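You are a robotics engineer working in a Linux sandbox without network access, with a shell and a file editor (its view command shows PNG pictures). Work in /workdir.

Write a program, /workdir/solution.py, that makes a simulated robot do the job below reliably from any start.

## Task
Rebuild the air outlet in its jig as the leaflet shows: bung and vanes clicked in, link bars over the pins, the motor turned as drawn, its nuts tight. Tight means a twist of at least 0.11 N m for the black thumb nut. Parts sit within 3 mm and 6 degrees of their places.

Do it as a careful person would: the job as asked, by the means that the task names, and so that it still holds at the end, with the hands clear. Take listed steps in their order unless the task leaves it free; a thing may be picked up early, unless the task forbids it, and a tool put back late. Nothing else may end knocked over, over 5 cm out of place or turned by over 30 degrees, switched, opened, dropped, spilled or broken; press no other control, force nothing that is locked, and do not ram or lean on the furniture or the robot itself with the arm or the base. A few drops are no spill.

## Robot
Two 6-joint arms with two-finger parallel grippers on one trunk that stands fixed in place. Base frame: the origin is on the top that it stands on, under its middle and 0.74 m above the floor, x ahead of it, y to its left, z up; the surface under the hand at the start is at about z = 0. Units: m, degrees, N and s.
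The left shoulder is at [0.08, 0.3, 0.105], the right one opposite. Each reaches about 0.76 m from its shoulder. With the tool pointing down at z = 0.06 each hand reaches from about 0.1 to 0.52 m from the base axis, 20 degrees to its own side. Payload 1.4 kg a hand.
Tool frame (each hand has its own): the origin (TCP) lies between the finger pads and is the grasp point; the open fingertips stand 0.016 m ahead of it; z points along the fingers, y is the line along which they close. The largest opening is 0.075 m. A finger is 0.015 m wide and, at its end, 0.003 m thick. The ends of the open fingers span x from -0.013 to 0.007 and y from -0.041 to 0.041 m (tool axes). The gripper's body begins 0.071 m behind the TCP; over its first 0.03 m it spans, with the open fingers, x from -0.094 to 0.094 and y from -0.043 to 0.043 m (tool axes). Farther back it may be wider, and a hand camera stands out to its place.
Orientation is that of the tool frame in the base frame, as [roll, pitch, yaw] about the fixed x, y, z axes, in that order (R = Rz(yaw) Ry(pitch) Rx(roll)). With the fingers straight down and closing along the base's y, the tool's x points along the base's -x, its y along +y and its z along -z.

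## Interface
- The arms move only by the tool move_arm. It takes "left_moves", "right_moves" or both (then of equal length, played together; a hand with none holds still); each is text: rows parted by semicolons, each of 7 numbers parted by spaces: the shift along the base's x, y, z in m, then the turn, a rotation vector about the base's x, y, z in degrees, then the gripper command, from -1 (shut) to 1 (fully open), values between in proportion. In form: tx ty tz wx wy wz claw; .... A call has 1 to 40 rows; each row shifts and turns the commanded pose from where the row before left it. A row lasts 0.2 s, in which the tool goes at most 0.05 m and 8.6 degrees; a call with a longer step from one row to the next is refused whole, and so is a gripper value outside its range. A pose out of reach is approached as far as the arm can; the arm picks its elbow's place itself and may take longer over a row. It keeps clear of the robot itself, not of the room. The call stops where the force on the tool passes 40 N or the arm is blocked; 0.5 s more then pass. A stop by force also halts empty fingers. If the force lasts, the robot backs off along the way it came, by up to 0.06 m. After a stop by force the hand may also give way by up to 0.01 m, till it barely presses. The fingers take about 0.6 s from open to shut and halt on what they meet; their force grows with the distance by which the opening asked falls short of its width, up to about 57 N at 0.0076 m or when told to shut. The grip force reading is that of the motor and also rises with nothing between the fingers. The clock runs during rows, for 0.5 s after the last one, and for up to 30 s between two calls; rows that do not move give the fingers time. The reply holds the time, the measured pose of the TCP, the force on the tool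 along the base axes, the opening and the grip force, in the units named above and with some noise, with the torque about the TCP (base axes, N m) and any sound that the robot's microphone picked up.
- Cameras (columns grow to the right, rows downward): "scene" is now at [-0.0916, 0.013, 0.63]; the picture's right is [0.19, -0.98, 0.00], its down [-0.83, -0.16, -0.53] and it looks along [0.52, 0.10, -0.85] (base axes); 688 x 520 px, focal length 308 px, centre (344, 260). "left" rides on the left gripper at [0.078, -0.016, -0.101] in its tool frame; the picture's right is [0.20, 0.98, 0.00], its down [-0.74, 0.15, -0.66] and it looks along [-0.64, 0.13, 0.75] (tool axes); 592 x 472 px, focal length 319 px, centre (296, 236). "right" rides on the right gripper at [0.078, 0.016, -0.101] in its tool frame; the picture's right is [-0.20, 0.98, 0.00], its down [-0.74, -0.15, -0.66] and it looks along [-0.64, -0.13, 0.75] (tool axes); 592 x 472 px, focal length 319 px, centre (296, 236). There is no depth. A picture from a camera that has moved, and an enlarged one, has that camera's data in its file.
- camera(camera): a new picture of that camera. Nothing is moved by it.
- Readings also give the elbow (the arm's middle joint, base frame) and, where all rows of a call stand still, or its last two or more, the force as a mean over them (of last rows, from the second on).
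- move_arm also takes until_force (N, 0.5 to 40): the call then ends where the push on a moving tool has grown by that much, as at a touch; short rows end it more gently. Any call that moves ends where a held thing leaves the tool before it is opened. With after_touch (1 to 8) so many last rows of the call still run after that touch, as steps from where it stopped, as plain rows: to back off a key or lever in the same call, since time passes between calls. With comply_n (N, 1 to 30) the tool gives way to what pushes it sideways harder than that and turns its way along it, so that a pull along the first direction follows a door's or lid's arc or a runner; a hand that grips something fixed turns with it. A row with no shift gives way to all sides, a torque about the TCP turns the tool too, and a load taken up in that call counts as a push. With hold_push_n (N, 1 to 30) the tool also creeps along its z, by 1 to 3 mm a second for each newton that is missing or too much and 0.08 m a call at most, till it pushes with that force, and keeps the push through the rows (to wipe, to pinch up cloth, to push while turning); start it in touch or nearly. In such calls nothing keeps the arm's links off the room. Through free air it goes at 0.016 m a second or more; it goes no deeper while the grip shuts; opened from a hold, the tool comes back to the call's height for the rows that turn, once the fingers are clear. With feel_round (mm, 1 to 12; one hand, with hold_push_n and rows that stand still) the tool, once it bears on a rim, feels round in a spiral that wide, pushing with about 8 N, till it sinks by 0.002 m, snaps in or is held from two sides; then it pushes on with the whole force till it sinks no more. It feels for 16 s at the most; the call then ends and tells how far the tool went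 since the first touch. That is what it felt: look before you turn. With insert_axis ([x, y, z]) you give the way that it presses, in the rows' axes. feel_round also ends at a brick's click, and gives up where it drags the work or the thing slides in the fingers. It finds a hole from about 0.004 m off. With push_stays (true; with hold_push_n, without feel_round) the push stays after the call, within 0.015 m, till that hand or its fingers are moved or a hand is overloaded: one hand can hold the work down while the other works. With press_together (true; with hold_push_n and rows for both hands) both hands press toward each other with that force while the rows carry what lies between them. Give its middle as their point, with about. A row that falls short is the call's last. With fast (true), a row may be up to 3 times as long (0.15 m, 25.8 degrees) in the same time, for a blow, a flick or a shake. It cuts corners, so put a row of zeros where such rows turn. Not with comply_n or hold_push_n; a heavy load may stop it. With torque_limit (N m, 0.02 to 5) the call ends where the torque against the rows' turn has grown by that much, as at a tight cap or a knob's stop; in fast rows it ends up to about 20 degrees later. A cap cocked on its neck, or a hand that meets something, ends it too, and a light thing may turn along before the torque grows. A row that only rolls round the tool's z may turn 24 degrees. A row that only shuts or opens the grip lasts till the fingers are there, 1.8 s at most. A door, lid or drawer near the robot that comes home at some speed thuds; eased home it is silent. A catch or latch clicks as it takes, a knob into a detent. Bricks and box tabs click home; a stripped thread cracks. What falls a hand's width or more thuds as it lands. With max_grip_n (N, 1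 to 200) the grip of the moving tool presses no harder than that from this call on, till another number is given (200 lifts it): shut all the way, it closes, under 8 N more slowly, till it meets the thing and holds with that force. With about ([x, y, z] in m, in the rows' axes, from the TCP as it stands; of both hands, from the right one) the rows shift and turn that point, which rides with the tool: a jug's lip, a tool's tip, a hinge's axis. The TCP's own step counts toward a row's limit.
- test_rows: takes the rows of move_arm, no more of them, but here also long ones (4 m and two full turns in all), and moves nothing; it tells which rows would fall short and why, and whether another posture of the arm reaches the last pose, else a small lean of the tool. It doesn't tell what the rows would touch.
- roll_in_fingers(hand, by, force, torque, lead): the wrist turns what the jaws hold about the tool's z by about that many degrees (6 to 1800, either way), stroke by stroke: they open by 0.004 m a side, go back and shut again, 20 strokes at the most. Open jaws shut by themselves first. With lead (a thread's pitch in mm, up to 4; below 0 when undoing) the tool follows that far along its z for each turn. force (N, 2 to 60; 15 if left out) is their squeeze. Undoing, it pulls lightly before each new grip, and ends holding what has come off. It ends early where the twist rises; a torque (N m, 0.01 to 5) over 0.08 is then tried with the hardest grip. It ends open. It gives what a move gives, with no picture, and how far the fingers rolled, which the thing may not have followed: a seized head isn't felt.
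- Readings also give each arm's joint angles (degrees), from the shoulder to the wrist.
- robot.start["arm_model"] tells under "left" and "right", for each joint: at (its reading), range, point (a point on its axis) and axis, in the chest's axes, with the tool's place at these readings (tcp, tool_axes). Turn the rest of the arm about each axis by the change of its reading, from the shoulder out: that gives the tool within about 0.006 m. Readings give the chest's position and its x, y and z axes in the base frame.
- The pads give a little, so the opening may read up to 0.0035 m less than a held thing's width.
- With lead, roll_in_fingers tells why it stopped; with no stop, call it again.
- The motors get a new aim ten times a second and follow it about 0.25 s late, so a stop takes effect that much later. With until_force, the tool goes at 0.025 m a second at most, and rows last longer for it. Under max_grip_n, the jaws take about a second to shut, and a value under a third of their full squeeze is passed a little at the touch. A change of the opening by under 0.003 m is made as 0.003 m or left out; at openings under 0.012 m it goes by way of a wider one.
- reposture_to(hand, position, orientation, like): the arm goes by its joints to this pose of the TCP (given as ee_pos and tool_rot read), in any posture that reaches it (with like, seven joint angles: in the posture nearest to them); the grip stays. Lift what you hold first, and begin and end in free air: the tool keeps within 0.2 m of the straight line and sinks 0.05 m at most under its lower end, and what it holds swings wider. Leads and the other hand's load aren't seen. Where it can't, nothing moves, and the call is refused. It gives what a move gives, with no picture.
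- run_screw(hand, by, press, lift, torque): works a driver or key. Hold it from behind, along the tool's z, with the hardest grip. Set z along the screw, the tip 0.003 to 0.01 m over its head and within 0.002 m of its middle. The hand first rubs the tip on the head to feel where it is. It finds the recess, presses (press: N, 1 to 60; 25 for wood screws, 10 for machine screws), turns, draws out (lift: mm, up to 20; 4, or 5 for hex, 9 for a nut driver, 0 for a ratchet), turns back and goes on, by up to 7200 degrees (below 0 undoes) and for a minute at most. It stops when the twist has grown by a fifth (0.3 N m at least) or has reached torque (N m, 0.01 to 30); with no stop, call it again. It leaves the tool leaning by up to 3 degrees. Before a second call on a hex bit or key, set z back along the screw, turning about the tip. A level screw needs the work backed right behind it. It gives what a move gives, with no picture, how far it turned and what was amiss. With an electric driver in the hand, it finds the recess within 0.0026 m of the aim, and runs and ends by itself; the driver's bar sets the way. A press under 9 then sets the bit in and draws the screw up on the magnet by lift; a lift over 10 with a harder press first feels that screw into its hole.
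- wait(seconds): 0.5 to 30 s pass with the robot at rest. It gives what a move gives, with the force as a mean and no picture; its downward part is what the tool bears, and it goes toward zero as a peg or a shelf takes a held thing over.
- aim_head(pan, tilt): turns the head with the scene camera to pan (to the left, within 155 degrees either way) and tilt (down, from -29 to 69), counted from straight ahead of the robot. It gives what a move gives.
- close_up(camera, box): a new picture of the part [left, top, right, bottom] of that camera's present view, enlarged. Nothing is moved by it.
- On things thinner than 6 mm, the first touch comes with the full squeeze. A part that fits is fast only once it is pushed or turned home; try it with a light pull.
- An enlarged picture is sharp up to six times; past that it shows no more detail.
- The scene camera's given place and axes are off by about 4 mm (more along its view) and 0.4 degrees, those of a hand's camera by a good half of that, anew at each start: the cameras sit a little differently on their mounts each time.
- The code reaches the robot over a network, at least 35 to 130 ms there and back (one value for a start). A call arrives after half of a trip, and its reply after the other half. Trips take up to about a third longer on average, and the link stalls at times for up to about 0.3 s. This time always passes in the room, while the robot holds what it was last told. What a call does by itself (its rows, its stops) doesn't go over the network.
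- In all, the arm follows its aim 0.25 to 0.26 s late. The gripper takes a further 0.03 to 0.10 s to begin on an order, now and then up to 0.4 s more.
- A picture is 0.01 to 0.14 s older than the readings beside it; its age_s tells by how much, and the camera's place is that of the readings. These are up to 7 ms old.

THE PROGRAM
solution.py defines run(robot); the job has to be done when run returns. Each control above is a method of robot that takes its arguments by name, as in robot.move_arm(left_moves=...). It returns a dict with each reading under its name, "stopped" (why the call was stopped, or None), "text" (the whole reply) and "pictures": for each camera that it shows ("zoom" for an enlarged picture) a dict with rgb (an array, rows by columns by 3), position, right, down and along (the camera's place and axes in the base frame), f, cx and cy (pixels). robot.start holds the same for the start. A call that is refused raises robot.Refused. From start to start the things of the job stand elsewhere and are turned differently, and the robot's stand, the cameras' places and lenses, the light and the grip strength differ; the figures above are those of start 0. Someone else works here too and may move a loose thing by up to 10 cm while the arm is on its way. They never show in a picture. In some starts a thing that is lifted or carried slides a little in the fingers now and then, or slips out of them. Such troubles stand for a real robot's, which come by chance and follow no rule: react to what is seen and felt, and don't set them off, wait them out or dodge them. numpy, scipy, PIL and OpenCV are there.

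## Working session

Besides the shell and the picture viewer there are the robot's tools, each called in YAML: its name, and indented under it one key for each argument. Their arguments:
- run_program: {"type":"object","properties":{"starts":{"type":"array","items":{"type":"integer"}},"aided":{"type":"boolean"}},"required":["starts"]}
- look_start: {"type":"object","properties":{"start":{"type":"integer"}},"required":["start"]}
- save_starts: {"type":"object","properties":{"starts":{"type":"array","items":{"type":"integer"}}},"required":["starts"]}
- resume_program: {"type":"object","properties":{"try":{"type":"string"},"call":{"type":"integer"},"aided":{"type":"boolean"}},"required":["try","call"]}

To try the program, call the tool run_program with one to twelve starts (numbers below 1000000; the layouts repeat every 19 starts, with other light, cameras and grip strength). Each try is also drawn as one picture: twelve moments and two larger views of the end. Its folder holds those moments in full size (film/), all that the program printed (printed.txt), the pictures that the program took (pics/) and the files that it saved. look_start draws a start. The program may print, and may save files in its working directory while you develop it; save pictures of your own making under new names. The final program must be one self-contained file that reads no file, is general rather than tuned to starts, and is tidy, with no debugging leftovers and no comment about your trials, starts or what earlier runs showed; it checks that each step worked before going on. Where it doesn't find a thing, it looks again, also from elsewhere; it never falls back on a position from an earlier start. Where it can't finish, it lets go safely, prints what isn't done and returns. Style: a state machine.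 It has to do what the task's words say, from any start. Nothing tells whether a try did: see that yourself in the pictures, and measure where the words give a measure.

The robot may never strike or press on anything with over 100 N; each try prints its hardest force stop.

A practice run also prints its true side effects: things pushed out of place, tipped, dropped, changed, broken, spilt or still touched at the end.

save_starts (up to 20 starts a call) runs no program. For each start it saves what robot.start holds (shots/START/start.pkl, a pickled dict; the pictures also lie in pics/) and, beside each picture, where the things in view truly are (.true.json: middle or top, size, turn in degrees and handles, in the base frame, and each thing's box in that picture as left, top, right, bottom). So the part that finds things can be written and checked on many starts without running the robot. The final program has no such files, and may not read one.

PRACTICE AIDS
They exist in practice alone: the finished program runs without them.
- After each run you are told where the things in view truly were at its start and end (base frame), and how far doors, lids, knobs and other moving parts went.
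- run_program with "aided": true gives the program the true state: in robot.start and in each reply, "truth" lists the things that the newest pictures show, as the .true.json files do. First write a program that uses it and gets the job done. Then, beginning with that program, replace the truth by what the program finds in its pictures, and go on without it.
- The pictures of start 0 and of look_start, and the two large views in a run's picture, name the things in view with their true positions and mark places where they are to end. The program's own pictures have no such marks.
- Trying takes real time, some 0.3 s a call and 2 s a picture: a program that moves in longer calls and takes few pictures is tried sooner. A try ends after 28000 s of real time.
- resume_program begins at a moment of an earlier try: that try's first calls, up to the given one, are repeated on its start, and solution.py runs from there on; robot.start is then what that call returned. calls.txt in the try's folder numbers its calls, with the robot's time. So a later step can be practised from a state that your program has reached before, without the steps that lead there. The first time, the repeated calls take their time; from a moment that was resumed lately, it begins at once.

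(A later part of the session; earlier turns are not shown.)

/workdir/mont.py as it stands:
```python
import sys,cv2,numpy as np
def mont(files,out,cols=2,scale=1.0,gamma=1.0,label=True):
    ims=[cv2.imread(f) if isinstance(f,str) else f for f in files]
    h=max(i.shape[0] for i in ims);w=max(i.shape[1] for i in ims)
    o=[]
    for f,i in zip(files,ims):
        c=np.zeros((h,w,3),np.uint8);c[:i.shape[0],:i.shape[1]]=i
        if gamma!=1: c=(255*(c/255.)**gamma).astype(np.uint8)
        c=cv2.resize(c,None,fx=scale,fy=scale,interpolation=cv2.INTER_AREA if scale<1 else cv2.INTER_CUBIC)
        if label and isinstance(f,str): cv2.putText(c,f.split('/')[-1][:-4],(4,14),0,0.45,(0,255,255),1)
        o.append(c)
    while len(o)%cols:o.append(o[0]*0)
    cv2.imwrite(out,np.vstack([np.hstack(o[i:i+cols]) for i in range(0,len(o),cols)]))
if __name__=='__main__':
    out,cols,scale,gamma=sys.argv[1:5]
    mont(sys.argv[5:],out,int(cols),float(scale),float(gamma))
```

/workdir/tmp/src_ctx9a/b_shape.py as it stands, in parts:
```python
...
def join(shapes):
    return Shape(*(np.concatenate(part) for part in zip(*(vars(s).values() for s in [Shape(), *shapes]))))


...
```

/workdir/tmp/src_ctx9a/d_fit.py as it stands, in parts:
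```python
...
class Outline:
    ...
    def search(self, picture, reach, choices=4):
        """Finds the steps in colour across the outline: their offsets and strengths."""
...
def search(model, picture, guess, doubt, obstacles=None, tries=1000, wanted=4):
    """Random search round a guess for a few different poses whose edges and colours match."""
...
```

```bash
cd /workdir && grep -n "^ *[0-9]* motor" runs/027_start42/log.txt | head -3; awk '/ motor choose| motor plan/{f=1} f' runs/027_start42/log.txt | cut -c1-220 | head -70
```

```text
411: 314 motor plan t545 real705 right F[ 1.2  0.4 -2.4] gap 33.8
413: 314 motor pick t545 real708 right F[ 1.2  0.4 -2.4] gap 33.8
421: 325 motor insert t570 real731 right off [ 121.2 -330.1    5.2] [   0.     0.9 -138.1] F[ 1.   0.8 -3.1] gap 33.5
 314 motor plan t545 real705 right F[ 1.2  0.4 -2.4] gap 33.8
 314   move right final cost 4.3 to [ 311.5 -375.7   10. ] lean 32>32
 314 motor pick t545 real708 right F[ 1.2  0.4 -2.4] gap 33.8
 318    fit motor OK sup 0.85 n281 col 0.94 sh 1.00 at [ 431.3 -706.4   11.7] yaw -138 up 1.00 moved [ 0.1  4.7  0.8  0.3 -0.3  0.4] n089
 319       steer [0.2 0.2 0.2] F[0.7 0.5 3.1] gap 52.8
 320    fit motor OK sup 0.90 n361 col 0.94 sh 1.00 at [ 431.4 -706.1   11.4] yaw -138 up 1.00 moved [-0.2 -0.1 -0.3  0.3 -0.3  0.1] n090
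 321       steer [-2.1  2.6 -0.2] F[-4.7  4.9  0.8] gap 52.8
 322       steer [ 1.  -0.3 -9.1] F[ 4.7 -4.4 -0.2] gap 52.8
 323       steer [1.1 0.  0.1] F[-1.2  2.   1.3] gap 52.8
 325       steer [-2.1  1.9 -5.2] off [ 121.2 -330.1    5.2] [   0.     0.9 -138.1] F[ 1.   0.8 -3.1] gap 33.5
 325 motor insert t570 real731 right off [ 121.2 -330.1    5.2] [   0.     0.9 -138.1] F[ 1.   0.8 -3.1] gap 33.5
 327    frame True 0.84 n112 tcp moved [-0.1  0.4  0.2] [ 0. -0.  0.] n091
 327    held 0.84/0.71 0.83/0.70 0.83/0.71 shift [1.  1.1 0.3] [  0.   -1.  -13.3] n092
 328       steer [-1.8  0.1 -2.6] off [-2.1  0.3 15.6] [ 0.4  0.6 -0.1] F[-3.1  1.6 -2.6] gap 33.5
 329    frame True 0.93 n131 tcp moved [ 1.2 -1.6 -0.4] [-0.3 -0.2 -0.1] 
 329    held 0.86/0.66 0.85/0.66 shift [ 0.2  0.2 -0.1] [-0.1 -0.3 -0.7] n093
 330       steer [ 0.7 -0.5  3.9] off [ 1.2 -0.8 31.1] [-0.5 -1.   0.1] F[-0.9 -0.7 -3.1] gap 33.5
 331       steer [-0.3  0.1  0.3] off [-0.3  0.1 18.5] [-0.  -0.1  0.1] F[-0.8 -0.5  1.7] gap 33.5
 332       steer [ 0.2  0.  -0. ] off [0.1 0.1 2. ] [0.1 0.1 0.2] F[0.3 0.3 0.5] gap 33.5
 333       press 4 off [ 0.1  0.1 -0.1] [0.1 0.2 0.2] F[-1.6 -1.2  5.4] gap 33.5
 333 motor press t590 real758 right off [ 0.1  0.1 -0.1] [0.1 0.2 0.2] F[-1.6 -1.2  5.4] gap 33.5
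 334       press 0 off [-0.5  0.4 -0. ] [0.2 0.3 0.2] F[-0.6  0.3 -0.8] gap 33.5
 334 motor release t591 real760 right off [-0.5  0.4 -0. ] [0.2 0.3 0.2] F[-0.6  0.3 -0.8] gap 33.5
 336       steer [ 1.5 -2.9 -3.8] F[-1.   1.9 -4.9] gap 40.6
 336 motor plan t599 real772 right F[-1.   1.9 -4.9] gap 40.6
 336 motor check t599 real772 right F[-1.   1.9 -4.9] gap 40.6
 337    frame False 0.20 n74 tcp moved [0. 0. 0.] [0. 0. 0.] n094
 337    fit motor NO sup 0.25 n82 col 0.75 sh 0.76 at [ 310.5 -378.5   30.1] yaw 2 up 1.00 moved [-1.6  0.1  9.1 -0.4  2.9  1.9] n095
 338    frame False 0.45 n81 tcp moved [0. 0. 0.] [0. 0. 0.] n096
 338    fit motor NO sup 0.31 n42 col 0.75 sh 0.76 at [ 312.6 -377.6   30.9] yaw 0 up 1.00 moved [ 1.4  1.1 10.   0.2 -1.3 -0.1] n097
 338 motor find t599 real776 right F[-1.   1.9 -4.9] gap 40.6
 339    frame False 0.46 n84 tcp moved [0. 0. 0.] [0. 0. 0.] n098
 339   survey right [ 261.7 -509.8  107.7] walls [ 780. -820.  460.] lost ['motor']
 340    fit motor OK sup 0.67 n183 col 0.62 sh 0.95 at [ 308.1 -396.6   43. ] yaw -0 up 1.00 moved [20.   9.7 10.9 -2.6 -0.3 10.5] n099
 340 motor plan t599 real781 right F[-1.   1.9 -4.9] gap 40.6
 340   move right final cost 0.9 to [ 311.5 -375.7   10. ] lean 16>16
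 340 motor pick t599 real781 right F[-1.   1.9 -4.9] gap 40.6
 344    fit motor NO sup 0.24 n71 col 0.75 sh 1.00 at [ 316.5 -361.1   34.3] yaw -8 up 1.00 moved [ 0.7 16.3  2.2 -0.3  1.3 -8.1] n100
 344 motor find t606 real795 right F[-0.2 -0.6 -2. ] gap 40.8
 345    frame False 0.36 n78 tcp moved [0. 0. 0.] [0. 0. 0.] n101
 345   survey right [ 229.1 -460.3  177.7] walls [ 780. -820.  460.] lost ['motor']
 346    fit motor NO sup 0.19 n42 col 0.79 sh 0.73 at [ 290.3 -361.6   29.6] yaw 69 up 1.00 moved [ 4.7  2.9 -2.4  0.1 -0.3  1.2] n102
 346    fit motor NO sup 0.22 n74 col 0.72 sh 0.92 at [ 306.6 -346.9   34.6] yaw 7 up 0.96 moved [ 4.4 12.3  3.6 12.6 11.4 -8.9] n103
 347    fit motor NO sup 0.08 n25 col 0.85 sh 1.00 at [ 316.4 -393.2   34.9] yaw -151 up 1.00 moved [-2.1  1.2  2.8 -0.  -0.1  9.6] n104
 347    fit motor NO sup 0.08 n22 col 0.91 sh 1.00 at [ 321.2 -395.4   36.1] yaw -158 up 0.97 moved [-7.1  6.8  4.9  9.9  8.7  1.5] n105
 348    fit motor NO sup 0.17 n71 col 0.79 sh 0.98 at [ 318.  -357.1   36.6] yaw -32 up 1.00 moved [-6.8 -0.2  4.6  0.2  0.  -5.8] n106
 348    fit motor NO sup 0.19 n76 col 0.79 sh 0.91 at [ 321.3 -354.    32.7] yaw -32 up 1.00 moved [-5.   4.3  0.8  1.9 -0.8 -5.6] n107
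 350    frame False 0.39 n112 tcp moved [0. 0. 0.] [0. 0. 0.] n108
 350   survey right [ 238.4 -238.1  237.3] walls [ 780. -820.  460.] lost ['motor']
 351    fit motor NO sup 0.24 n92 col 0.83 sh 0.98 at [ 241.4 -330.4   11.1] yaw -102 up 1.00 moved [ 3.4  0.6  0.1  1.   1.2 -5. ] n109
 351    fit motor OK sup 0.80 n349 col 0.83 sh 1.00 at [ 244.4 -324.2   28.7] yaw -95 up 0.90 moved [-4.8  6.9 20.  24.1  9.5 -0.3] n110
 351 motor plan t617 real826 right F[-1.9 -1.7 -1.8] gap 53.6
 351   move right relay cost 4.6 to [ 162.5 -141.5    0. ] lean 21>24
 351 motor pick t617 real829 right F[-1.9 -1.7 -1.8] gap 53.6
 354    fit motor OK sup 0.81 n319 col 0.82 sh 1.00 at [ 244.  -324.9   28.9] yaw -95 up 0.90 moved [-6.6  4.  11.6  0.1 -0.1  0.1] n111
 354 motor plan t626 real837 right F[0.3 0.  2.3] gap 53.6
 354   move right relay cost 4.4 to [161.5 -37.5   0. ] lean 23>8
 354 motor pick t626 real839 right F[0.3 0.  2.3] gap 53.6
 357    fit motor OK sup 0.85 n280 col 0.82 sh 1.00 at [ 243.9 -324.8   28.8] yaw -96 up 0.90 moved [ 0.  -0.2 -0.  -0.1  0.  -0.3] n112
 358       steer [-0.5  1.5 -1.1] F[-1.5 -0.8  1.2] gap 53.6
 359    fit motor OK sup 0.86 n381 col 0.73 sh 1.00 at [ 243.7 -323.5   28.7] yaw -95 up 0.90 moved [-1.3 -0.4 -0.2 -0.2  0.1  0.2] n113
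 360       steer [0.2 0.1 0.6] F[ 0.2 -2.   2.4] gap 53.6
 362       steer [0.5 0.1 0.1] off [  90.4 -285.1   40.2] [ 20.  -18.4 -66.3] F[-0.2 -0.1 -3.3] gap 33.5
 362 motor set_down t641 real858 right off [  90.4 -285.1   40.2] [ 20.  -18.4 -66.3] F[-0.2 -0.1 -3.3] gap 33.5
 364    frame False 0.00 n0 tcp moved [0. 0. 0.] [0. 0. 0.] n114
 364    held 0.84/0.77 0.84/0.77 0.84/0.77 shift [ 0. -0.  0.] [ 0.   0.2 -0.4] n115
 365       steer [-1.8 -1.1  1.5] off [-1.9 -1.3  1.5] [-0.3  0.3 -0.1] F[1.7 0.5 5.2] gap 33.5
 366       press 3 off [-1.9 -1.2  1.1] [-0.3  0.3 -0.1] F[0.2 0.  9.1] gap 33.5
 366 motor release t653 real873 right off [-1.9 -1.2  1.1] [-0.3  0.3 -0.1] F[0.2 0.  9.1] gap 33.5
 368       steer [-0.2  2.2 -3. ] F[-0.7  1.8 -3. ] gap 53.6
```

View /workdir/runs/027_start42/film.png

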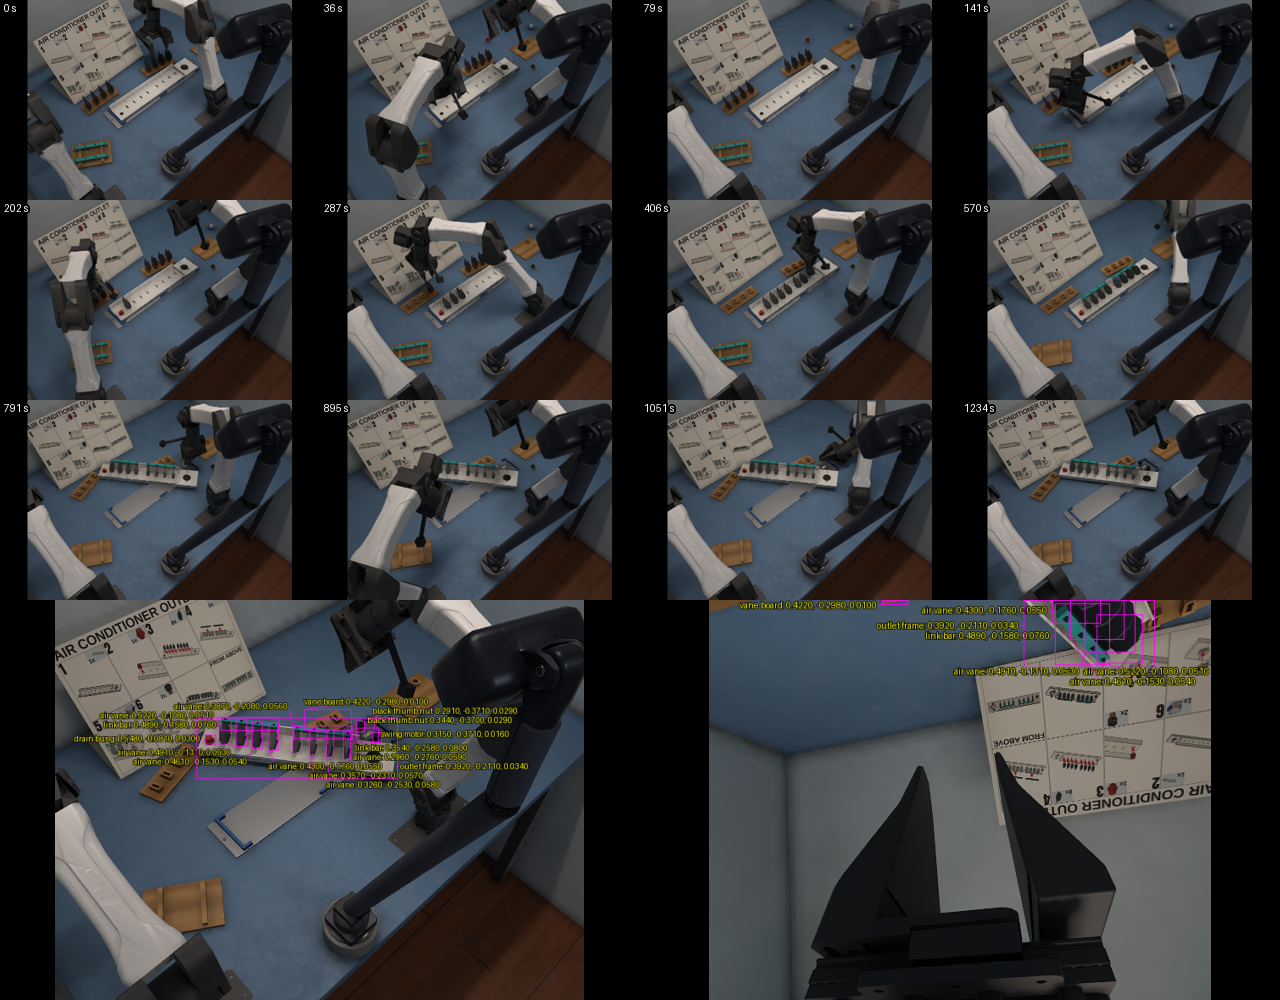

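```bash
cd /workdir && python3 mont.py tmp/m.png 3 0.75 1 runs/027_start42/n09{2,3,4,6,8}.jpg runs/027_start42/n101.jpg; grep -n "33[3-7]" runs/027_start42/calls.txt | cut -c1-260 | head; for r in runs/027_start*; do grep -A1 "motor release" $r/log.txt | grep steer | cut -c1-100; done
```

```text
185:185 333.8 s move_arm
186:186 333.9 s close_up
187:187 335.9 s move_arm
188:188 337.1 s move_arm
333:333 589.6 s move_arm
334:334 591.0 s move_arm
335:335 596.7 s move_arm
336:336 598.6 s move_arm
337:337 598.7 s close_up
 324       steer [ 1.8  1.2 -1.7] F[-0.7  0.3 -2.8] gap 53.6
 341       steer [ 2.8 -1.1 -1.3] F[-1.   0.1 -1.9] gap 53.4
 362       steer [0.6 1.2 2.5] F[-0.5  0.8 -2.2] gap 53.4
 350       steer [ 0.7  0.4 -0.9] F[ 1.2 -1.1 -2.1] gap 53.2
 349       steer [ 0.4  1.1 -2.8] F[-0.2  0.4 -3. ] gap 53.3
 383       steer [-3.4 -3.7 -3.3] F[-0.7 -1.1 -1.8] gap 53.3
 344       steer [-0.2  0.4 -1. ] F[ 1.2 -0.1 -2.5] gap 53.5
 323       steer [1.8 1.  1.6] F[ 1.   1.9 -2.2] gap 53.4
 357       steer [ 0.8 -0.4 -0.4] F[-0.4  1.2 -1.4] gap 53.4
 347       steer [-2.7 -0.8 -6.1] F[-0.4  1.2 -2.2] gap 53.4
 336       steer [ 1.5 -2.9 -3.8] F[-1.   1.9 -4.9] gap 40.6
 368       steer [-0.2  2.2 -3. ] F[-0.7  1.8 -3. ] gap 53.6
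 392       steer [-0.3  0.5  0.5] F[-0.4  0.8 -1.9] gap 53.3
 417       steer [-0.   1.3  0.6] F[-1.8  1.1 -3.3] gap 53.3
 439       steer [ 1.5 -0.4  1.8] F[-0.7  0.1 -1.8] gap 53.3
 353       steer [0.3 1.  3.3] F[ 0.4  0.  -2.3] gap 53.4
 354       steer [ 2.4 -1.3 -0. ] F[-0.6  1.3 -2.4] gap 53.6
 379       steer [ 1.3 -0.   0.5] F[-0.7  0.5 -2.5] gap 52.4
```

View /workdir/tmp/m.png

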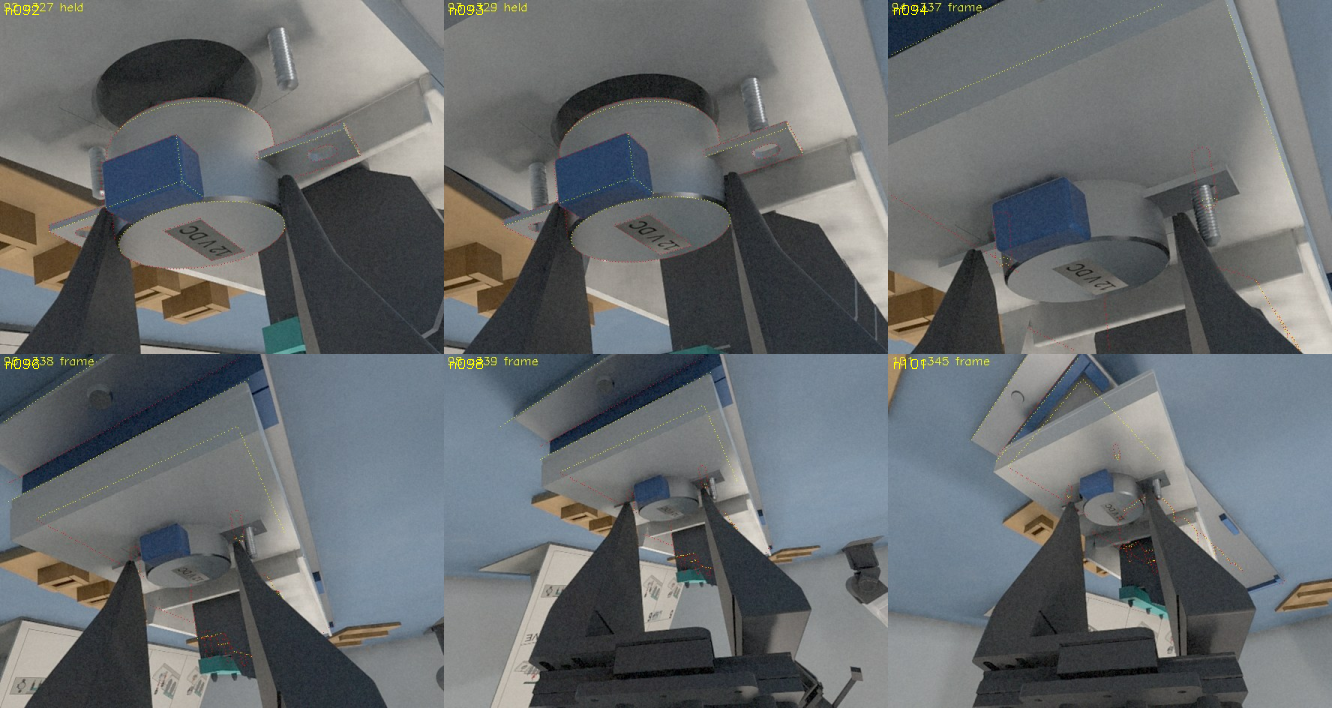

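```bash
cd /workdir && awk '/nut 1 reach_nut/{f=1} f' runs/027_start41/log.txt | grep -v "steer\|choose\|plan\| frame\|recover" | cut -c1-170 | head -60; echo; grep -B4 -A12 "left the tool" runs/027_start33/log.txt | grep -v "steer\|choose\|plan\| frame\|recover"| cut -c1-170 | head -20
```

```text
 391 nut 1 reach_nut t707 real890 right F[ 0.   0.5 -2.2] gap 36.4
 397 nut 1 wind t724 real902 right F[ 0.1 -0.5  1.5] gap 42.4
 399       swing 90>-90 at -90 M [ 16. -17.   5.] off [-1.2  0.3  0.3] F[2.2 0.3 1.4] gap 16.6
 401       swing -90>90 at 90 M [-5.  9. -4.] off [ 0.1  1.4 -0.9] F[2.9 1.  0.3] gap 41.6
 401 nut 1 wind t739 real919 right F[2.9 1.  0.3] gap 41.6
 403       swing 90>-90 at -89 M [ 15. -20.   4.] off [-0.5 -0.2 -1.4] F[1.3 0.7 1.8] gap 16.4
 405       swing -90>90 at 90 M [-3.  7. -4.] off [ 0.8 -0.5  1.2] F[4.6 1.1 1.7] gap 42.4
 405 nut 1 wind t753 real937 right F[4.6 1.1 1.7] gap 42.4
 407       swing 90>-90 at -90 M [ 0. -6.  7.] off [-0.7  0.9  1.6] F[2.5 1.  3.3] gap 16.4
 409       swing -90>90 at 90 M [-4.  5. -5.] off [1.  0.3 0.9] F[3.5 1.7 0.4] gap 42.4
 409 nut 1 wind t768 real955 right F[3.5 1.7 0.4] gap 42.4
 411       swing 90>-90 at -89 M [ 21. -23.   2.] off [-0.3  0.9  0.3] F[ 2.   1.2 -0.3] gap 16.4
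 413       swing -90>90 at 90 M [-2.  5. -7.] off [-0.  -0.7  0.7] F[ 4.1  1.3 -0.5] gap 42.4
 413 nut 1 wind t782 real973 right F[ 4.1  1.3 -0.5] gap 42.4
 415       swing 90>-90 at -90 M [ 18. -14.   6.] off [-0.9  1.   0.6] F[ 1.6 -0.6  1.1] gap 16.4
 417       swing -90>90 at 90 M [-4.  7.  0.] off [-0.1  0.1  0.5] F[4.7 1.9 0.7] gap 42.4
 417 nut 1 wind t797 real992 right F[4.7 1.9 0.7] gap 42.4
 419       swing 90>-90 at -90 M [-4. 16.  5.] off [-1.   0.6  0.2] F[3.  1.5 1.7] gap 16.4
 421       swing -90>90 at 90 M [-6.  5. -3.] off [-0.7  0.7 -0.6] F[3.7 1.5 0.2] gap 42.4
 421 nut 1 wind t811 real1014 right F[3.7 1.5 0.2] gap 42.4
 423       swing 90>-90 at -90 M [ 1. -3.  8.] off [-0.8 -0.3 -0.4] F[3.  0.1 1.3] gap 16.4
 425       swing -90>90 at 90 M [-4.  4. -4.] off [-0.2 -1.1  0.5] F[3.9 1.6 0.4] gap 42.4
 425 nut 1 wind t826 real1037 right F[3.9 1.6 0.4] gap 42.4
 427       swing 90>-90 at -89 M [ 19. -27.   4.] off [-0.3  0.3  0.5] F[0.6 0.8 2.9] gap 16.4
 429       swing -90>90 at 90 M [-4.  0. -4.] off [ 1.5 -1.8  0.9] F[4.3 1.  0.7] gap 42.4
 429 nut 1 wind t841 real1060 right F[4.3 1.  0.7] gap 42.4
 431       swing 90>-90 at -89 M [  3. -24.   6.] off [-1.1  1.7  0.5] F[1.5 2.2 2.2] gap 16.4
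 433       swing -90>90 at 90 M [-8.  8. -5.] off [ 0.6  0.1 -0. ] F[1.8 1.5 0.2] gap 42.4
 433 nut 1 wind t855 real1085 right F[1.8 1.5 0.2] gap 42.4
 435       swing 90>-90 at -89 M [ 2. -7.  6.] off [-0.9  1.3 -0. ] F[1.4 0.3 1.8] gap 16.4
 437       swing -90>90 at 90 M [-7.  7. -3.] off [ 0.1 -0.6  1. ] F[3.5 0.9 0.6] gap 42.4
 437 nut 1 wind t870 real1107 right F[3.5 0.9 0.6] gap 42.4
 439       swing 90>-90 at -89 M [  7. -20.   5.] off [-1.4  1.5  1.5] F[ 1.1 -0.3  2.5] gap 16.4
 441       swing -90>90 at 90 M [-7.  4. -4.] off [ 0.3 -2.5 -0.1] F[3.7 2.1 0.4] gap 42.4
 441 nut 1 wind t885 real1127 right F[3.7 2.1 0.4] gap 42.4
 443       swing 90>-90 at -89 M [ 9.  5. 12.] off [-1.   1.6 -0.7] F[3.  1.  1.3] gap 16.4
 445       swing -90>90 at 90 M [-8.  4. -3.] off [1.4 2.1 1.3] F[4.3 1.2 0.9] gap 42.4
 445 nut 1 wind t900 real1149 right F[4.3 1.2 0.9] gap 42.4
 447    !! None stopped in row 25 (right hand): the held thing left the tool; the commanded pose is now the measured one
 448       swing 90>-90 at -78 M [0. 3. 2.] off [ 8.4 -8.6 -0.5] F[0.4 0.7 0.2] gap 0.0
 448   SETBACK Stopped('stopped in row 25 (right hand): the held thing left the tool; the commanded pose is now the measured one')
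 450 nut 1 reach_nut t910 real1167 right F[ 0.1 -0.8 -2.7] gap 20.0
 456 nut 1 wind t924 real1176 right F[-0.9 -1.2  2.1] gap 42.0
 458    !! None stopped in row 21 (right hand): the held thing left the tool; the commanded pose is now the measured one
 459       swing 90>-90 at -45 M [ 0.  3. -2.] off [13.   0.1 -0.6] F[-0.4  0.6  0. ] gap 0.0
 459   SETBACK Stopped('stopped in row 21 (right hand): the held thing left the tool; the commanded pose is now the measured one')
 461 nut 1 reach_nut t934 real1190 right F[ 0.   0.6 -2.5] gap 20.0
 466 nut 1 wind t947 real1199 right F[0.  0.2 1.5] gap 42.0
 468    !! None stopped in row 16 (right hand): the held thing left the tool; the commanded pose is now the measured one
 469       swing 90>-90 at -12 M [-1.  1. -2.] off [13.6  5.1 -1.3] F[-0.2 -0.3  0.1] gap 0.0
 469   SETBACK Stopped('stopped in row 16 (right hand): the held thing left the tool; the commanded pose is now the measured one')
 471 nut 1 reach_nut t956 real1211 right F[ 0.   0.3 -1.2] gap 20.0
 476 nut 1 wind t968 real1221 right F[0.  0.3 0.9] gap 42.0
 478    !! None stopped in row 13 (right hand): the held thing left the tool; the commanded pose is now the measured one
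 479       swing 90>-90 at 10 M [-3.  3. -2.] off [10.8  9.8  2.1] F[-0.7  0.8  0.2] gap 0.0
 479   SETBACK Stopped('stopped in row 13 (right hand): the held thing left the tool; the commanded pose is now the measured one')
 481 nut 1 reach_nut t976 real1235 right F[ 0.1  1.  -1.8] gap 20.0
 486 nut 1 wind t986 real1244 right F[-0.2  0.7  1.3] gap 42.0
 488    !! None stopped in row 13 (right hand): the held thing left the tool; the commanded pose is now the measured one
 489       swing 90>-90 at 7 M [ 0. -1. -6.] off [11.1  8.7  2. ] F[-0.7 -0.9 -0.5] gap 0.0

 401 nut 1 wind t807 real1013 right F[2.8 1.5 0.6] gap 42.4
 403       swing 90>-90 at -88 M [ 4. -7. 21.] off [-0.9  2.7 -0.7] F[2.1 0.6 1.2] gap 16.6
 405       swing -90>90 at 90 M [-2.  3. -3.] off [0.5 0.5 0.4] F[3.2 1.9 0.8] gap 41.6
 405 nut 1 wind t822 real1033 right F[3.2 1.9 0.8] gap 41.6
 407    !! None stopped in row 15 (right hand): the held thing left the tool; the commanded pose is now the measured one
 408       swing 90>-90 at -6 M [1. 0. 0.] off [12.7  6.1 -0.3] F[-0.4  0.1 -0.2] gap 0.0
 408   SETBACK Stopped('stopped in row 15 (right hand): the held thing left the tool; the commanded pose is now the measured one')
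 410 nut 1 reach_nut t832 real1047 right F[ 0.2 -0.1 -1.9] gap 19.9
 415 nut 1 wind t843 real1056 right F[ 0.9 -0.9  1.3] gap 42.0
 417       swing 90>-90 at -88 M [ 5. -5. 20.] off [-0.5  1.6 -1.6] F[1.5 1.5 2.1] gap 16.8
 419       swing -90>90 at 90 M [-4. 10. -4.] off [ 1.1 -2.3 -0.9] F[2.9 2.1 0.6] gap 41.8
 419 nut 1 wind t858 real1077 right F[2.9 2.1 0.6] gap 41.8
```

```bash
cd /workdir && cat > tmp/tw.py <<'E'
import re,sys,glob
for f in sorted(glob.glob('runs/%s_start*/log.txt'%sys.argv[1])):
    out={};cur=None
    for l in open(f):
        m=re.match(r' *\d+ (nut \d) ',l)
        if m: cur=m.group(1)
        m=re.search(r'swing 90>(-?\d+) at (-?\d+) M \[(.*?)\] off \[(.*?)\].*gap ([\d.]+)',l)
        if m:
            M=[float(x) for x in m.group(3).split()]; o=[float(x) for x in m.group(4).split()]
            d=(o[0]**2+o[1]**2)**.5
            out.setdefault(cur,[]).append(('s' if m.group(1)!='-90' else '')+'%d'%M[2]+('(%.0f)'%d if d>3 else '')+('@%s'%m.group(2) if abs(int(m.group(2))-int(m.group(1)))>8 else '')+('X' if float(m.group(5))<8 else ''))
    for k,v in out.items(): print(f[14:16],k,' '.join(v))
E
python3 tmp/tw.py 027
```

```text
33 nut 1 5 4 6 8 10 8 2 4 6 6 7 8 21 0(14)@-6X 20 26 s23 s26 s28
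33 nut 2 8 4 4 4 6 3 4 3 6 2 6 10 37 s38
34 nut 1 6 7 3 8 10 9 6 8 4 9 9 15 38(3) s21 s22 38 s29
34 nut 2 8 6 7 8 6 8 6 9 8 5 7 12 45(3) s38
35 nut 1 5 8 8 5 7 2 5 5 7 5 8 16 51 s33(3)
35 nut 2 4 8 9 8 7 2 5 3 2 5 3 14 54(6) s37
36 nut 1 6 14 6 5 6 4 6 8 7 6 3 7 57 s36
36 nut 2 5 8 6 2 4 5 4 5 5 7 4 11 18(7) 49 s36
37 nut 1 7 3 7 7 5 7 5 8 3 8 5 8 25 s36
37 nut 2 5 6 7(4) 3 5(3) 5 5 8 7 5 9 12 28 s35
38 nut 1 6 5 6 8 6 8 5 9 3 8 8 14 48 s30(5)
38 nut 2 8 9 7 10 3 10 7 6 5 6 8 10 57 s41
39 nut 1 5 5 5 5 6 8 7 3 6 5 1 4 23 s29
39 nut 2 3 4 6 6 5 2 5 7 6 5 6 17 44 s21 s21 39 s29
40 nut 1 12 5 6 10 7 9 5 5 9 6 7 13 35 s39
40 nut 2 9 8 6 4 6 6 4 9 5 1 6 14 38 s26(4)
41 nut 1 5 4 7 2 6 5 8 4 6 6 5 12 2(12)@-78X -2(13)@-45X -2(15)@-12X -2(15)@10X -6(14)@7X -4(14)@12X -5(14)@4X -7(14)@5X
41 nut 2 7 4 4 6 8 8 9 8 5 8 7 10 65 s51
43 nut 1 4 4 5 5(3) 6 4 9 7 13 5 11 13 28 s15 s17 32 s17 s18 29 s46
43 nut 2 7 5 9 7 6 3 7 6 8 8 8 9 29 s34
44 nut 1 9 8 7 5 7 6 10 8 7 7 8 10 35 s20 s22 42 s23 s23 49 s33
44 nut 2 8 4 6 8 6 8 7 8 6 8 8 9 38 s23 s24 s27
```

```bash
cd /workdir && grep -B12 -A14 "no hand can" runs/027_start40/log.txt | cut -c1-170 | grep -v " steer"; echo ----36; grep -B9 -A3 "does not get round" runs/027_start36/log.txt | cut -c1-170; echo ----38; grep -B32 -A1 "stands 5" runs/027_start38/log.txt | cut -c1-150
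```

```text
 280       press 9 off [-0.7 -0.7  0.3] [-0.2  0.1  0.1] F[ 1.4  1.4 12.4] gap 2.3
 281    !! snap None
 281       press 13 off [-0.7 -0.7 -1.3] [-0.2  0.1  0.1] F[ 2.2  0.6 15.6] gap 2.3
 282       press 0 off [-0.1 -0.4 -0.6] [-0.2 -0.1  0.1] F[1.1 0.5 0.3] gap 2.3
 282 vane 8 release t482 real628 right off [-0.1 -0.4 -0.6] [-0.2 -0.1  0.1] F[1.1 0.5 0.3] gap 2.3
 284 vane 8 plan t486 real631 right F[ 0.2  0.  -2.3] gap 34.3
 284 vane 8 check t486 real631 right F[ 0.2  0.  -2.3] gap 34.3
 285    frame True 0.89 n346 tcp moved [ 0.1  0.2 -0.6] [0.  0.1 0. ] 
 285    fit vane OK sup 0.94 n171 col 0.79 sh 0.92 at [317.9 -67.4  43.8] yaw 0 up 1.00 moved [-0.   0.  -0.  -0.   0.1  0.1] n089
 285 vane 8 choose t486 real633 right F[ 0.2  0.  -2.3] gap 34.3
 285 link bar 1 plan t486 real633 right F[ 0.2  0.  -2.3] gap 34.3
 285   SETBACK Setback('no hand can bring it to its place')
 285 link bar 1 recover t486 real633 right F[ 0.2  0.  -2.3] gap 34.3
 285 link bar 1 choose t486 real633 right F[ 0.2  0.  -2.3] gap 34.3
 285 link bar 1 plan t486 real633 right F[ 0.2  0.  -2.3] gap 34.3
 285 link bar 1 find t486 real633 right F[ 0.2  0.  -2.3] gap 34.3
 286    frame True 0.92 n437 tcp moved [-0.   0.   0.1] [0. 0. 0.] 
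 286   survey right [218.9 -52.8 183.3] walls [ 780. -560.  660.] lost ['link bar']
 289    frame True 0.88 n264 tcp moved [1.1 0.6 0.3] [ 0.1 -0.   0.1] 
 289   survey left [164.1 503.3 235.5] walls [ 800. -560.  660.] lost ['link bar']
 290    fit link bar NO sup 0.84 n171 col 0.93 sh 1.00 at [285.8 388.6  17. ] yaw -146 up 1.00 moved [ 1.6 -5.9  5.1 -0.5  3.9 -1.5] n090
 290    fit link bar OK sup 0.99 n216 col 0.97 sh 1.00 at [282.1 392.8  22.2] yaw 34 up 0.99 moved [-0.8 -3.8  1.2  0.3 -7.7  0.6] n091
 290 link bar 1 plan t497 real647 left F[ 1.5 -0.7  1.5] gap 34.3
 290   move left final cost 0.2 to [339.3 157.6  61. ] lean 9>5
 290 link bar 1 pick t497 real648 left F[ 1.5 -0.7  1.5] gap 34.3
 293    fit link bar OK sup 0.95 n188 col 0.87 sh 1.00 at [283.1 392.5  22.2] yaw 34 up 1.00 moved [ 0.5 -0.7  0.  -0.3  2.5 -0.1] n092
----36
 466 nut 2 pick t923 real1198 right F[-0.5  0.4 -2. ] gap 41.8
 469    fit nut OK sup 0.88 n113 col 0.74 sh 1.00 at [ 300.2 -407.1   10.8] yaw 132 up -0.18 moved [-0.   0.8  0.6  0.8 -0.  -0.4] n129
 470       steer [-1.9 -0.5  0.2] F[1.3 0.2 1.7] gap 35.9
 471    fit nut OK sup 0.86 n146 col 0.71 sh 1.00 at [ 300.2 -406.6   11.9] yaw 130 up -0.19 moved [-1.1  0.2 -0.6 -0.4  0.3 -0.1] n130
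 472       steer [-0.8  1.5  3.9] F[-0.5 -0.5  6.8] gap 35.5
 473       steer [4.  1.7 5.1] F[-0.2 -0.9 -2.4] gap 35.9
 474       steer [0.1 1.2 3.7] F[-0.1  2.3  7.8] gap 35.9
 475       steer [ 0.1 -0.3 -0.2] F[-1.4 -0.4 -1.4] gap 35.9
 476       steer [-0.8  0.   3.7] F[ 0.5  1.4 12. ] gap 35.5
 476   SETBACK Setback('the hand does not get round it')
 476 nut 2 recover t946 real1220 right F[ 0.5  1.4 12. ] gap 35.5
 477       steer [ 1.  -0.3 -0.3] F[-1.5 -1.  -3.2] gap 35.9
 477 nut 2 choose t948 real1222 right F[-1.5 -1.  -3.2] gap 35.9
----38
 450 nut 2 set_down t900 real1150 right off [ 117.7 -220.1   21.1] [   0.9    0.1 -129.4] F[-0.6 -0.4 -2.6] gap 16.7
 452    frame False 0.00 n0 tcp moved [0. 0. 0.] [0. 0. 0.] n113
 452    held 0.98/0.52 0.98/0.52 0.98/0.52 shift [0.4 0.2 0.2] [-0.2 -1.7  0. ] n114
 453       steer [-0.1 -1.2  0.5] off [-0.  -1.1  0.6] [ 0.1  0.  -0.4] F[-0.2 -0.5  1.4] gap 16.7
 454       press 3 off [-0.  -1.2 -1.2] [-0.1  0.1 -0.4] F[0.2 0.4 7.5] gap 16.7
 454 nut 2 release t911 real1163 right off [-0.  -1.2 -1.2] [-0.1  0.1 -0.4] F[0.2 0.4 7.5] gap 16.7
 456       steer [ 0.5  1.9 -1.2] F[ 0.5 -0.1 -3.1] gap 35.6
 456 nut 2 plan t914 real1165 right F[ 0.5 -0.1 -3.1] gap 35.6
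 456   move right final cost 1.5 to [ 294.1 -122.4   25.9] lean 36>54
 456 nut 2 pick t914 real1165 right F[ 0.5 -0.1 -3.1] gap 35.6
 459    fit nut OK sup 0.83 n103 col 0.55 sh 1.00 at [142.2  19.7   6.6] yaw -54 up -0.03 moved [-2.  -1.8  1.3 -0.3 -1.5 -0.2] n115
 460       steer [-0.9 -0.5 -0.8] F[ 1.6 -0.5  1.8] gap 35.6
 461    fit nut OK sup 0.74 n123 col 0.44 sh 1.00 at [141.9  17.5   8.5] yaw 127 up 0.01 moved [ 1.8  1.3  1.8 -0.2  0.4  0.1] n116
 462       steer [0.6 0.1 0.4] F[ 1.  -0.4  1.2] gap 35.6
 464       steer [0.7 2.  2. ] off [-156.7  152.2    4.8] [ 57.2  72.6 -34.8] F[-0.7 -0.4 -2.5] gap 16.3
 464 nut 2 insert t927 real1176 right off [-156.7  152.2    4.8] [ 57.2  72.6 -34.8] F[-0.7 -0.4 -2.5] gap 16.3
 466    frame True 0.95 n286 tcp moved [ 0.  -0.6  0.1] [-0.5 -0.   0.1] 
 466    held 0.94/0.34 0.96/0.37 0.96/0.37 shift [-0.8  0.2 -0.9] [0.  0.8 0. ] n117
 467       steer [-0.5  2.3 -0.1] off [-0.5  2.5 13.2] [0.2 0.1 0. ] F[-1.3  0.9  2.4] gap 16.3
 468    frame True 0.95 n266 tcp moved [ 0.5  0.2 -0.4] [ 0.1  0.1 -0.1] 
 468    held 0.88/0.39 0.96/0.40 shift [-0.   0.4 -2.4] [-0.1 -3.1 -0.1] n118
 469       steer [-1.5 -1.9  0.7] off [-1.5 -2.  23. ] [-0.3  0.  -0.1] F[ 1.4  0.4 -1.8] gap 16.3
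 470       steer [0.1 1.  1.8] off [ 0.2  1.1 15.1] [ 0.1 -0.1  0. ] F[-1.   1.1  2.1] gap 16.3
 471       steer [1.1 3.3 2.5] off [ 1.3  3.9 24.9] [ 1.2 -0.5 -0. ] F[-0.8  0.  -2.2] gap 16.3
 472       steer [ 0.1 -0.3 -0.9] off [ 0.1 -0.2 12.5] [ 0.1 -0.1 -0. ] F[-0.8  0.6  1.4] gap 16.3
 473       steer [ 0.5 -0.5  2.8] off [ 0.8 -0.6  4.9] [-0.3 -0.4 -0.1] F[-0.9 -0.6  4.3] gap 16.3
 474       press 4 off [ 1.  -1.3  3.9] [-0.3 -0.7 -0.1] F[-1.7  1.4  7.1] gap 16.3
 474 nut 2 press t947 real1203 right off [ 1.  -1.3  3.9] [-0.3 -0.7 -0.1] F[-1.7  1.4  7.1] gap 16.3
 475       press 5 off [ 1.6 -2.5  3.4] [-0.9 -1.4 -0.2] F[-2.4  0.2  8.6] gap 16.3
 476       press 0 off [ 2.2 -1.5  4.8] [-0.7 -1.9 -0.1] F[ 0.  -0.3  1.1] gap 16.3
 477       press 0 off [ 2.2 -1.5  5. ] [-0.8 -2.  -0. ] F[-1.   0.9 -1.4] gap 16.3
 478       steer [-0.   0.7  0.1] off [ 2.1 -1.1 19.4] [-1.3 -1.8  0.1] F[ 0.4 -0.5 -2.5] gap 16.3
 478   SETBACK Setback('it stands 5 mm over its seat')
 478 nut 2 recover t953 real1215 right off [ 2.1 -1.1 19.4] [-1.3 -1.8  0.1] F[ 0.4 -0.5 -2.5] gap 16.3
```

```bash
cd /workdir && for s in 37 34 41; do echo "---- $s"; grep "WORLD nut\|WORLD bung" runs/027_start$s/log.txt | cut -c1-100; grep -B5 -A7 " find t" runs/027_start$s/log.txt | grep -v "steer\| frame\|plan t\|survey" | cut -c1-150 | head -24; done
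```

```text
---- 37
  98 WORLD bung (array([ 320.3, -344.9,   21. ]), -138)
  98 WORLD nut (array([ 157.5, -193.8,    8.9]), 77)
  98 WORLD nut (array([ 195.8, -455.9,    8.9]), 15)
 384 motor choose t636 real845 right F[-0.7 -1.1 -1.8] gap 53.3
 384   move left final cost 5.1 to [ 344.9 -169.7   25.9] lean 42>48
 384 nut 1 pick t636 real848 right F[-0.7 -1.1 -1.8] gap 53.3
 388    fit nut NO sup 0.24 n22 col 0.26 sh 1.00 at [ 169.1 -215.2   23.8] yaw -104 up 0.07 moved [ 14.   18.  -17.9   8.8   4.3  -0.4] n148
 388 nut 1 find t654 real860 left F[-0.6  2.   0.4] gap 36.6
 394    fit nut NO sup 0.49 n43 col 0.67 sh 1.00 at [ 167.3 -273.5    8.6] yaw -111 up -1.00 moved [ 0.9 -0.2  2.9  0.3 -0.3 13.3] n151
--
 533 nut 2 check t1049 real1356 right F[ 0.3 -1.  -3. ] gap 35.7
 534    fit nut NO sup 0.21 n39 col 0.07 sh 1.00 at [ 294.4 -168.    39.8] yaw 150 up 1.00 moved [-1.9 -2.7  2.5  2.5 -1.3  0.1] n174
 535    fit nut NO sup 0.30 n21 col 0.06 sh 0.98 at [ 289.1 -169.3   34.3] yaw 150 up 1.00 moved [ 1.9  0.4 -3.1 -0.9 -0.6  0.1] n175
 535 nut 2 find t1049 real1358 right F[ 0.3 -1.  -3. ] gap 35.7
 539    fit nut NO sup 0.62 n49 col 0.62 sh 0.86 at [ 282.4 -153.1   35.1] yaw -34 up -0.00 moved [ 5.2 -2.5 -3.2 -9.6 -0.1  0.1] n176
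 539    fit nut NO sup 0.69 n49 col 0.79 sh 0.88 at [ 290.4 -152.4   28.3] yaw -149 up 0.15 moved [-3.3 -1.1  4.8 -9.7  8.8  3.2] n177
 540    fit nut NO sup 0.68 n20 col 0.41 sh 0.25 at [ 278.3 -162.2   24.8] yaw 162 up 0.00 moved [-5.1  2.8  0.8 -2.3  0.   0. ] n178
---- 34
  51 WORLD bung (array([ 135.1, -121.6,   13. ]), 153)
  51 WORLD nut (array([ 514.7, -245.3,    8.9]), -134)
  51 WORLD nut (array([ 288.1, -514.1,    8.9]), -9)
  52 drain bung choose t88 real144 left F[-2.1 -2.2 -1.3] gap 75.0
  52   move left final cost 0.8 to [298.7 205.1  10.4] lean 15>15
  52 drain bung pick t88 real144 left F[-2.1 -2.2 -1.3] gap 75.0
  56    fit bung NO sup 0.00 n0 col 0.00 sh 1.00 at [ 135.1 -121.6   13. ] yaw -87 up 1.00 moved [-0. -0. -0. -0.  0.  0.] n031
  56 drain bung find t103 real154 left F[ 0.3 -1.2  1.9] gap 33.9
  58    fit bung OK sup 1.00 n219 col 0.98 sh 1.00 at [  39.7 -146.1   15.1] yaw 136 up 1.00 moved [ 1.3 -3.7  2.1  0.3 -0.2  1.8] n032
  58   move right relay cost 3.1 to [160. -40.   0.] lean 0>0
  58 drain bung pick t103 real173 left F[ 0.3 -1.2  1.9] gap 33.9
  62    fit bung OK sup 0.95 n202 col 0.99 sh 1.00 at [  40.  -145.    15.6] yaw 52 up 1.00 moved [ 3.4  0.7  2.6  0.5  0.2 -1.3] n033
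---- 41
  48 WORLD bung (array([407.8, -48.9,  13. ]), 2)
  48 WORLD nut (array([ 511.5, -263.4,    8.9]), -146)
  48 WORLD nut (array([ 154.2, -196.8,    8.9]), -109)
 348 motor choose t602 real768 right F[-0.4  1.2 -2.2] gap 53.4
 348   move left final cost 5.2 to [ 351.5 -166.    25.9] lean 42>48
 348 nut 1 pick t602 real772 right F[-0.4  1.2 -2.2] gap 53.4
 352    fit nut NO sup 0.14 n18 col 0.33 sh 0.88 at [ 124.8 -200.4   24.6] yaw -101 up 0.07 moved [ 14.9 -25.9 -12.8   3.8   3.8   0.4] n094
 352 nut 1 find t622 real785 left F[-0.7  1.4  1.2] gap 37.2
 354    fit nut OK sup 0.91 n142 col 0.60 sh 0.89 at [  96.7 -120.6    6.8] yaw 5 up -0.03 moved [-1.8  0.7 -3.5 -1.1 -1.6 -0. ] n096
 354   move right relay cost 4.9 to [154.2 -30.    8.9] lean 30>30
 354 nut 1 pick t622 real791 left F[-0.7  1.4  1.2] gap 37.2
 358    fit nut OK sup 0.93 n100 col 0.85 sh 1.00 at [  96.5 -117.1   10.1] yaw -114 up -0.02 moved [-1.5  1.2 -3.  -1.3  1.2 -2.2] n097
```

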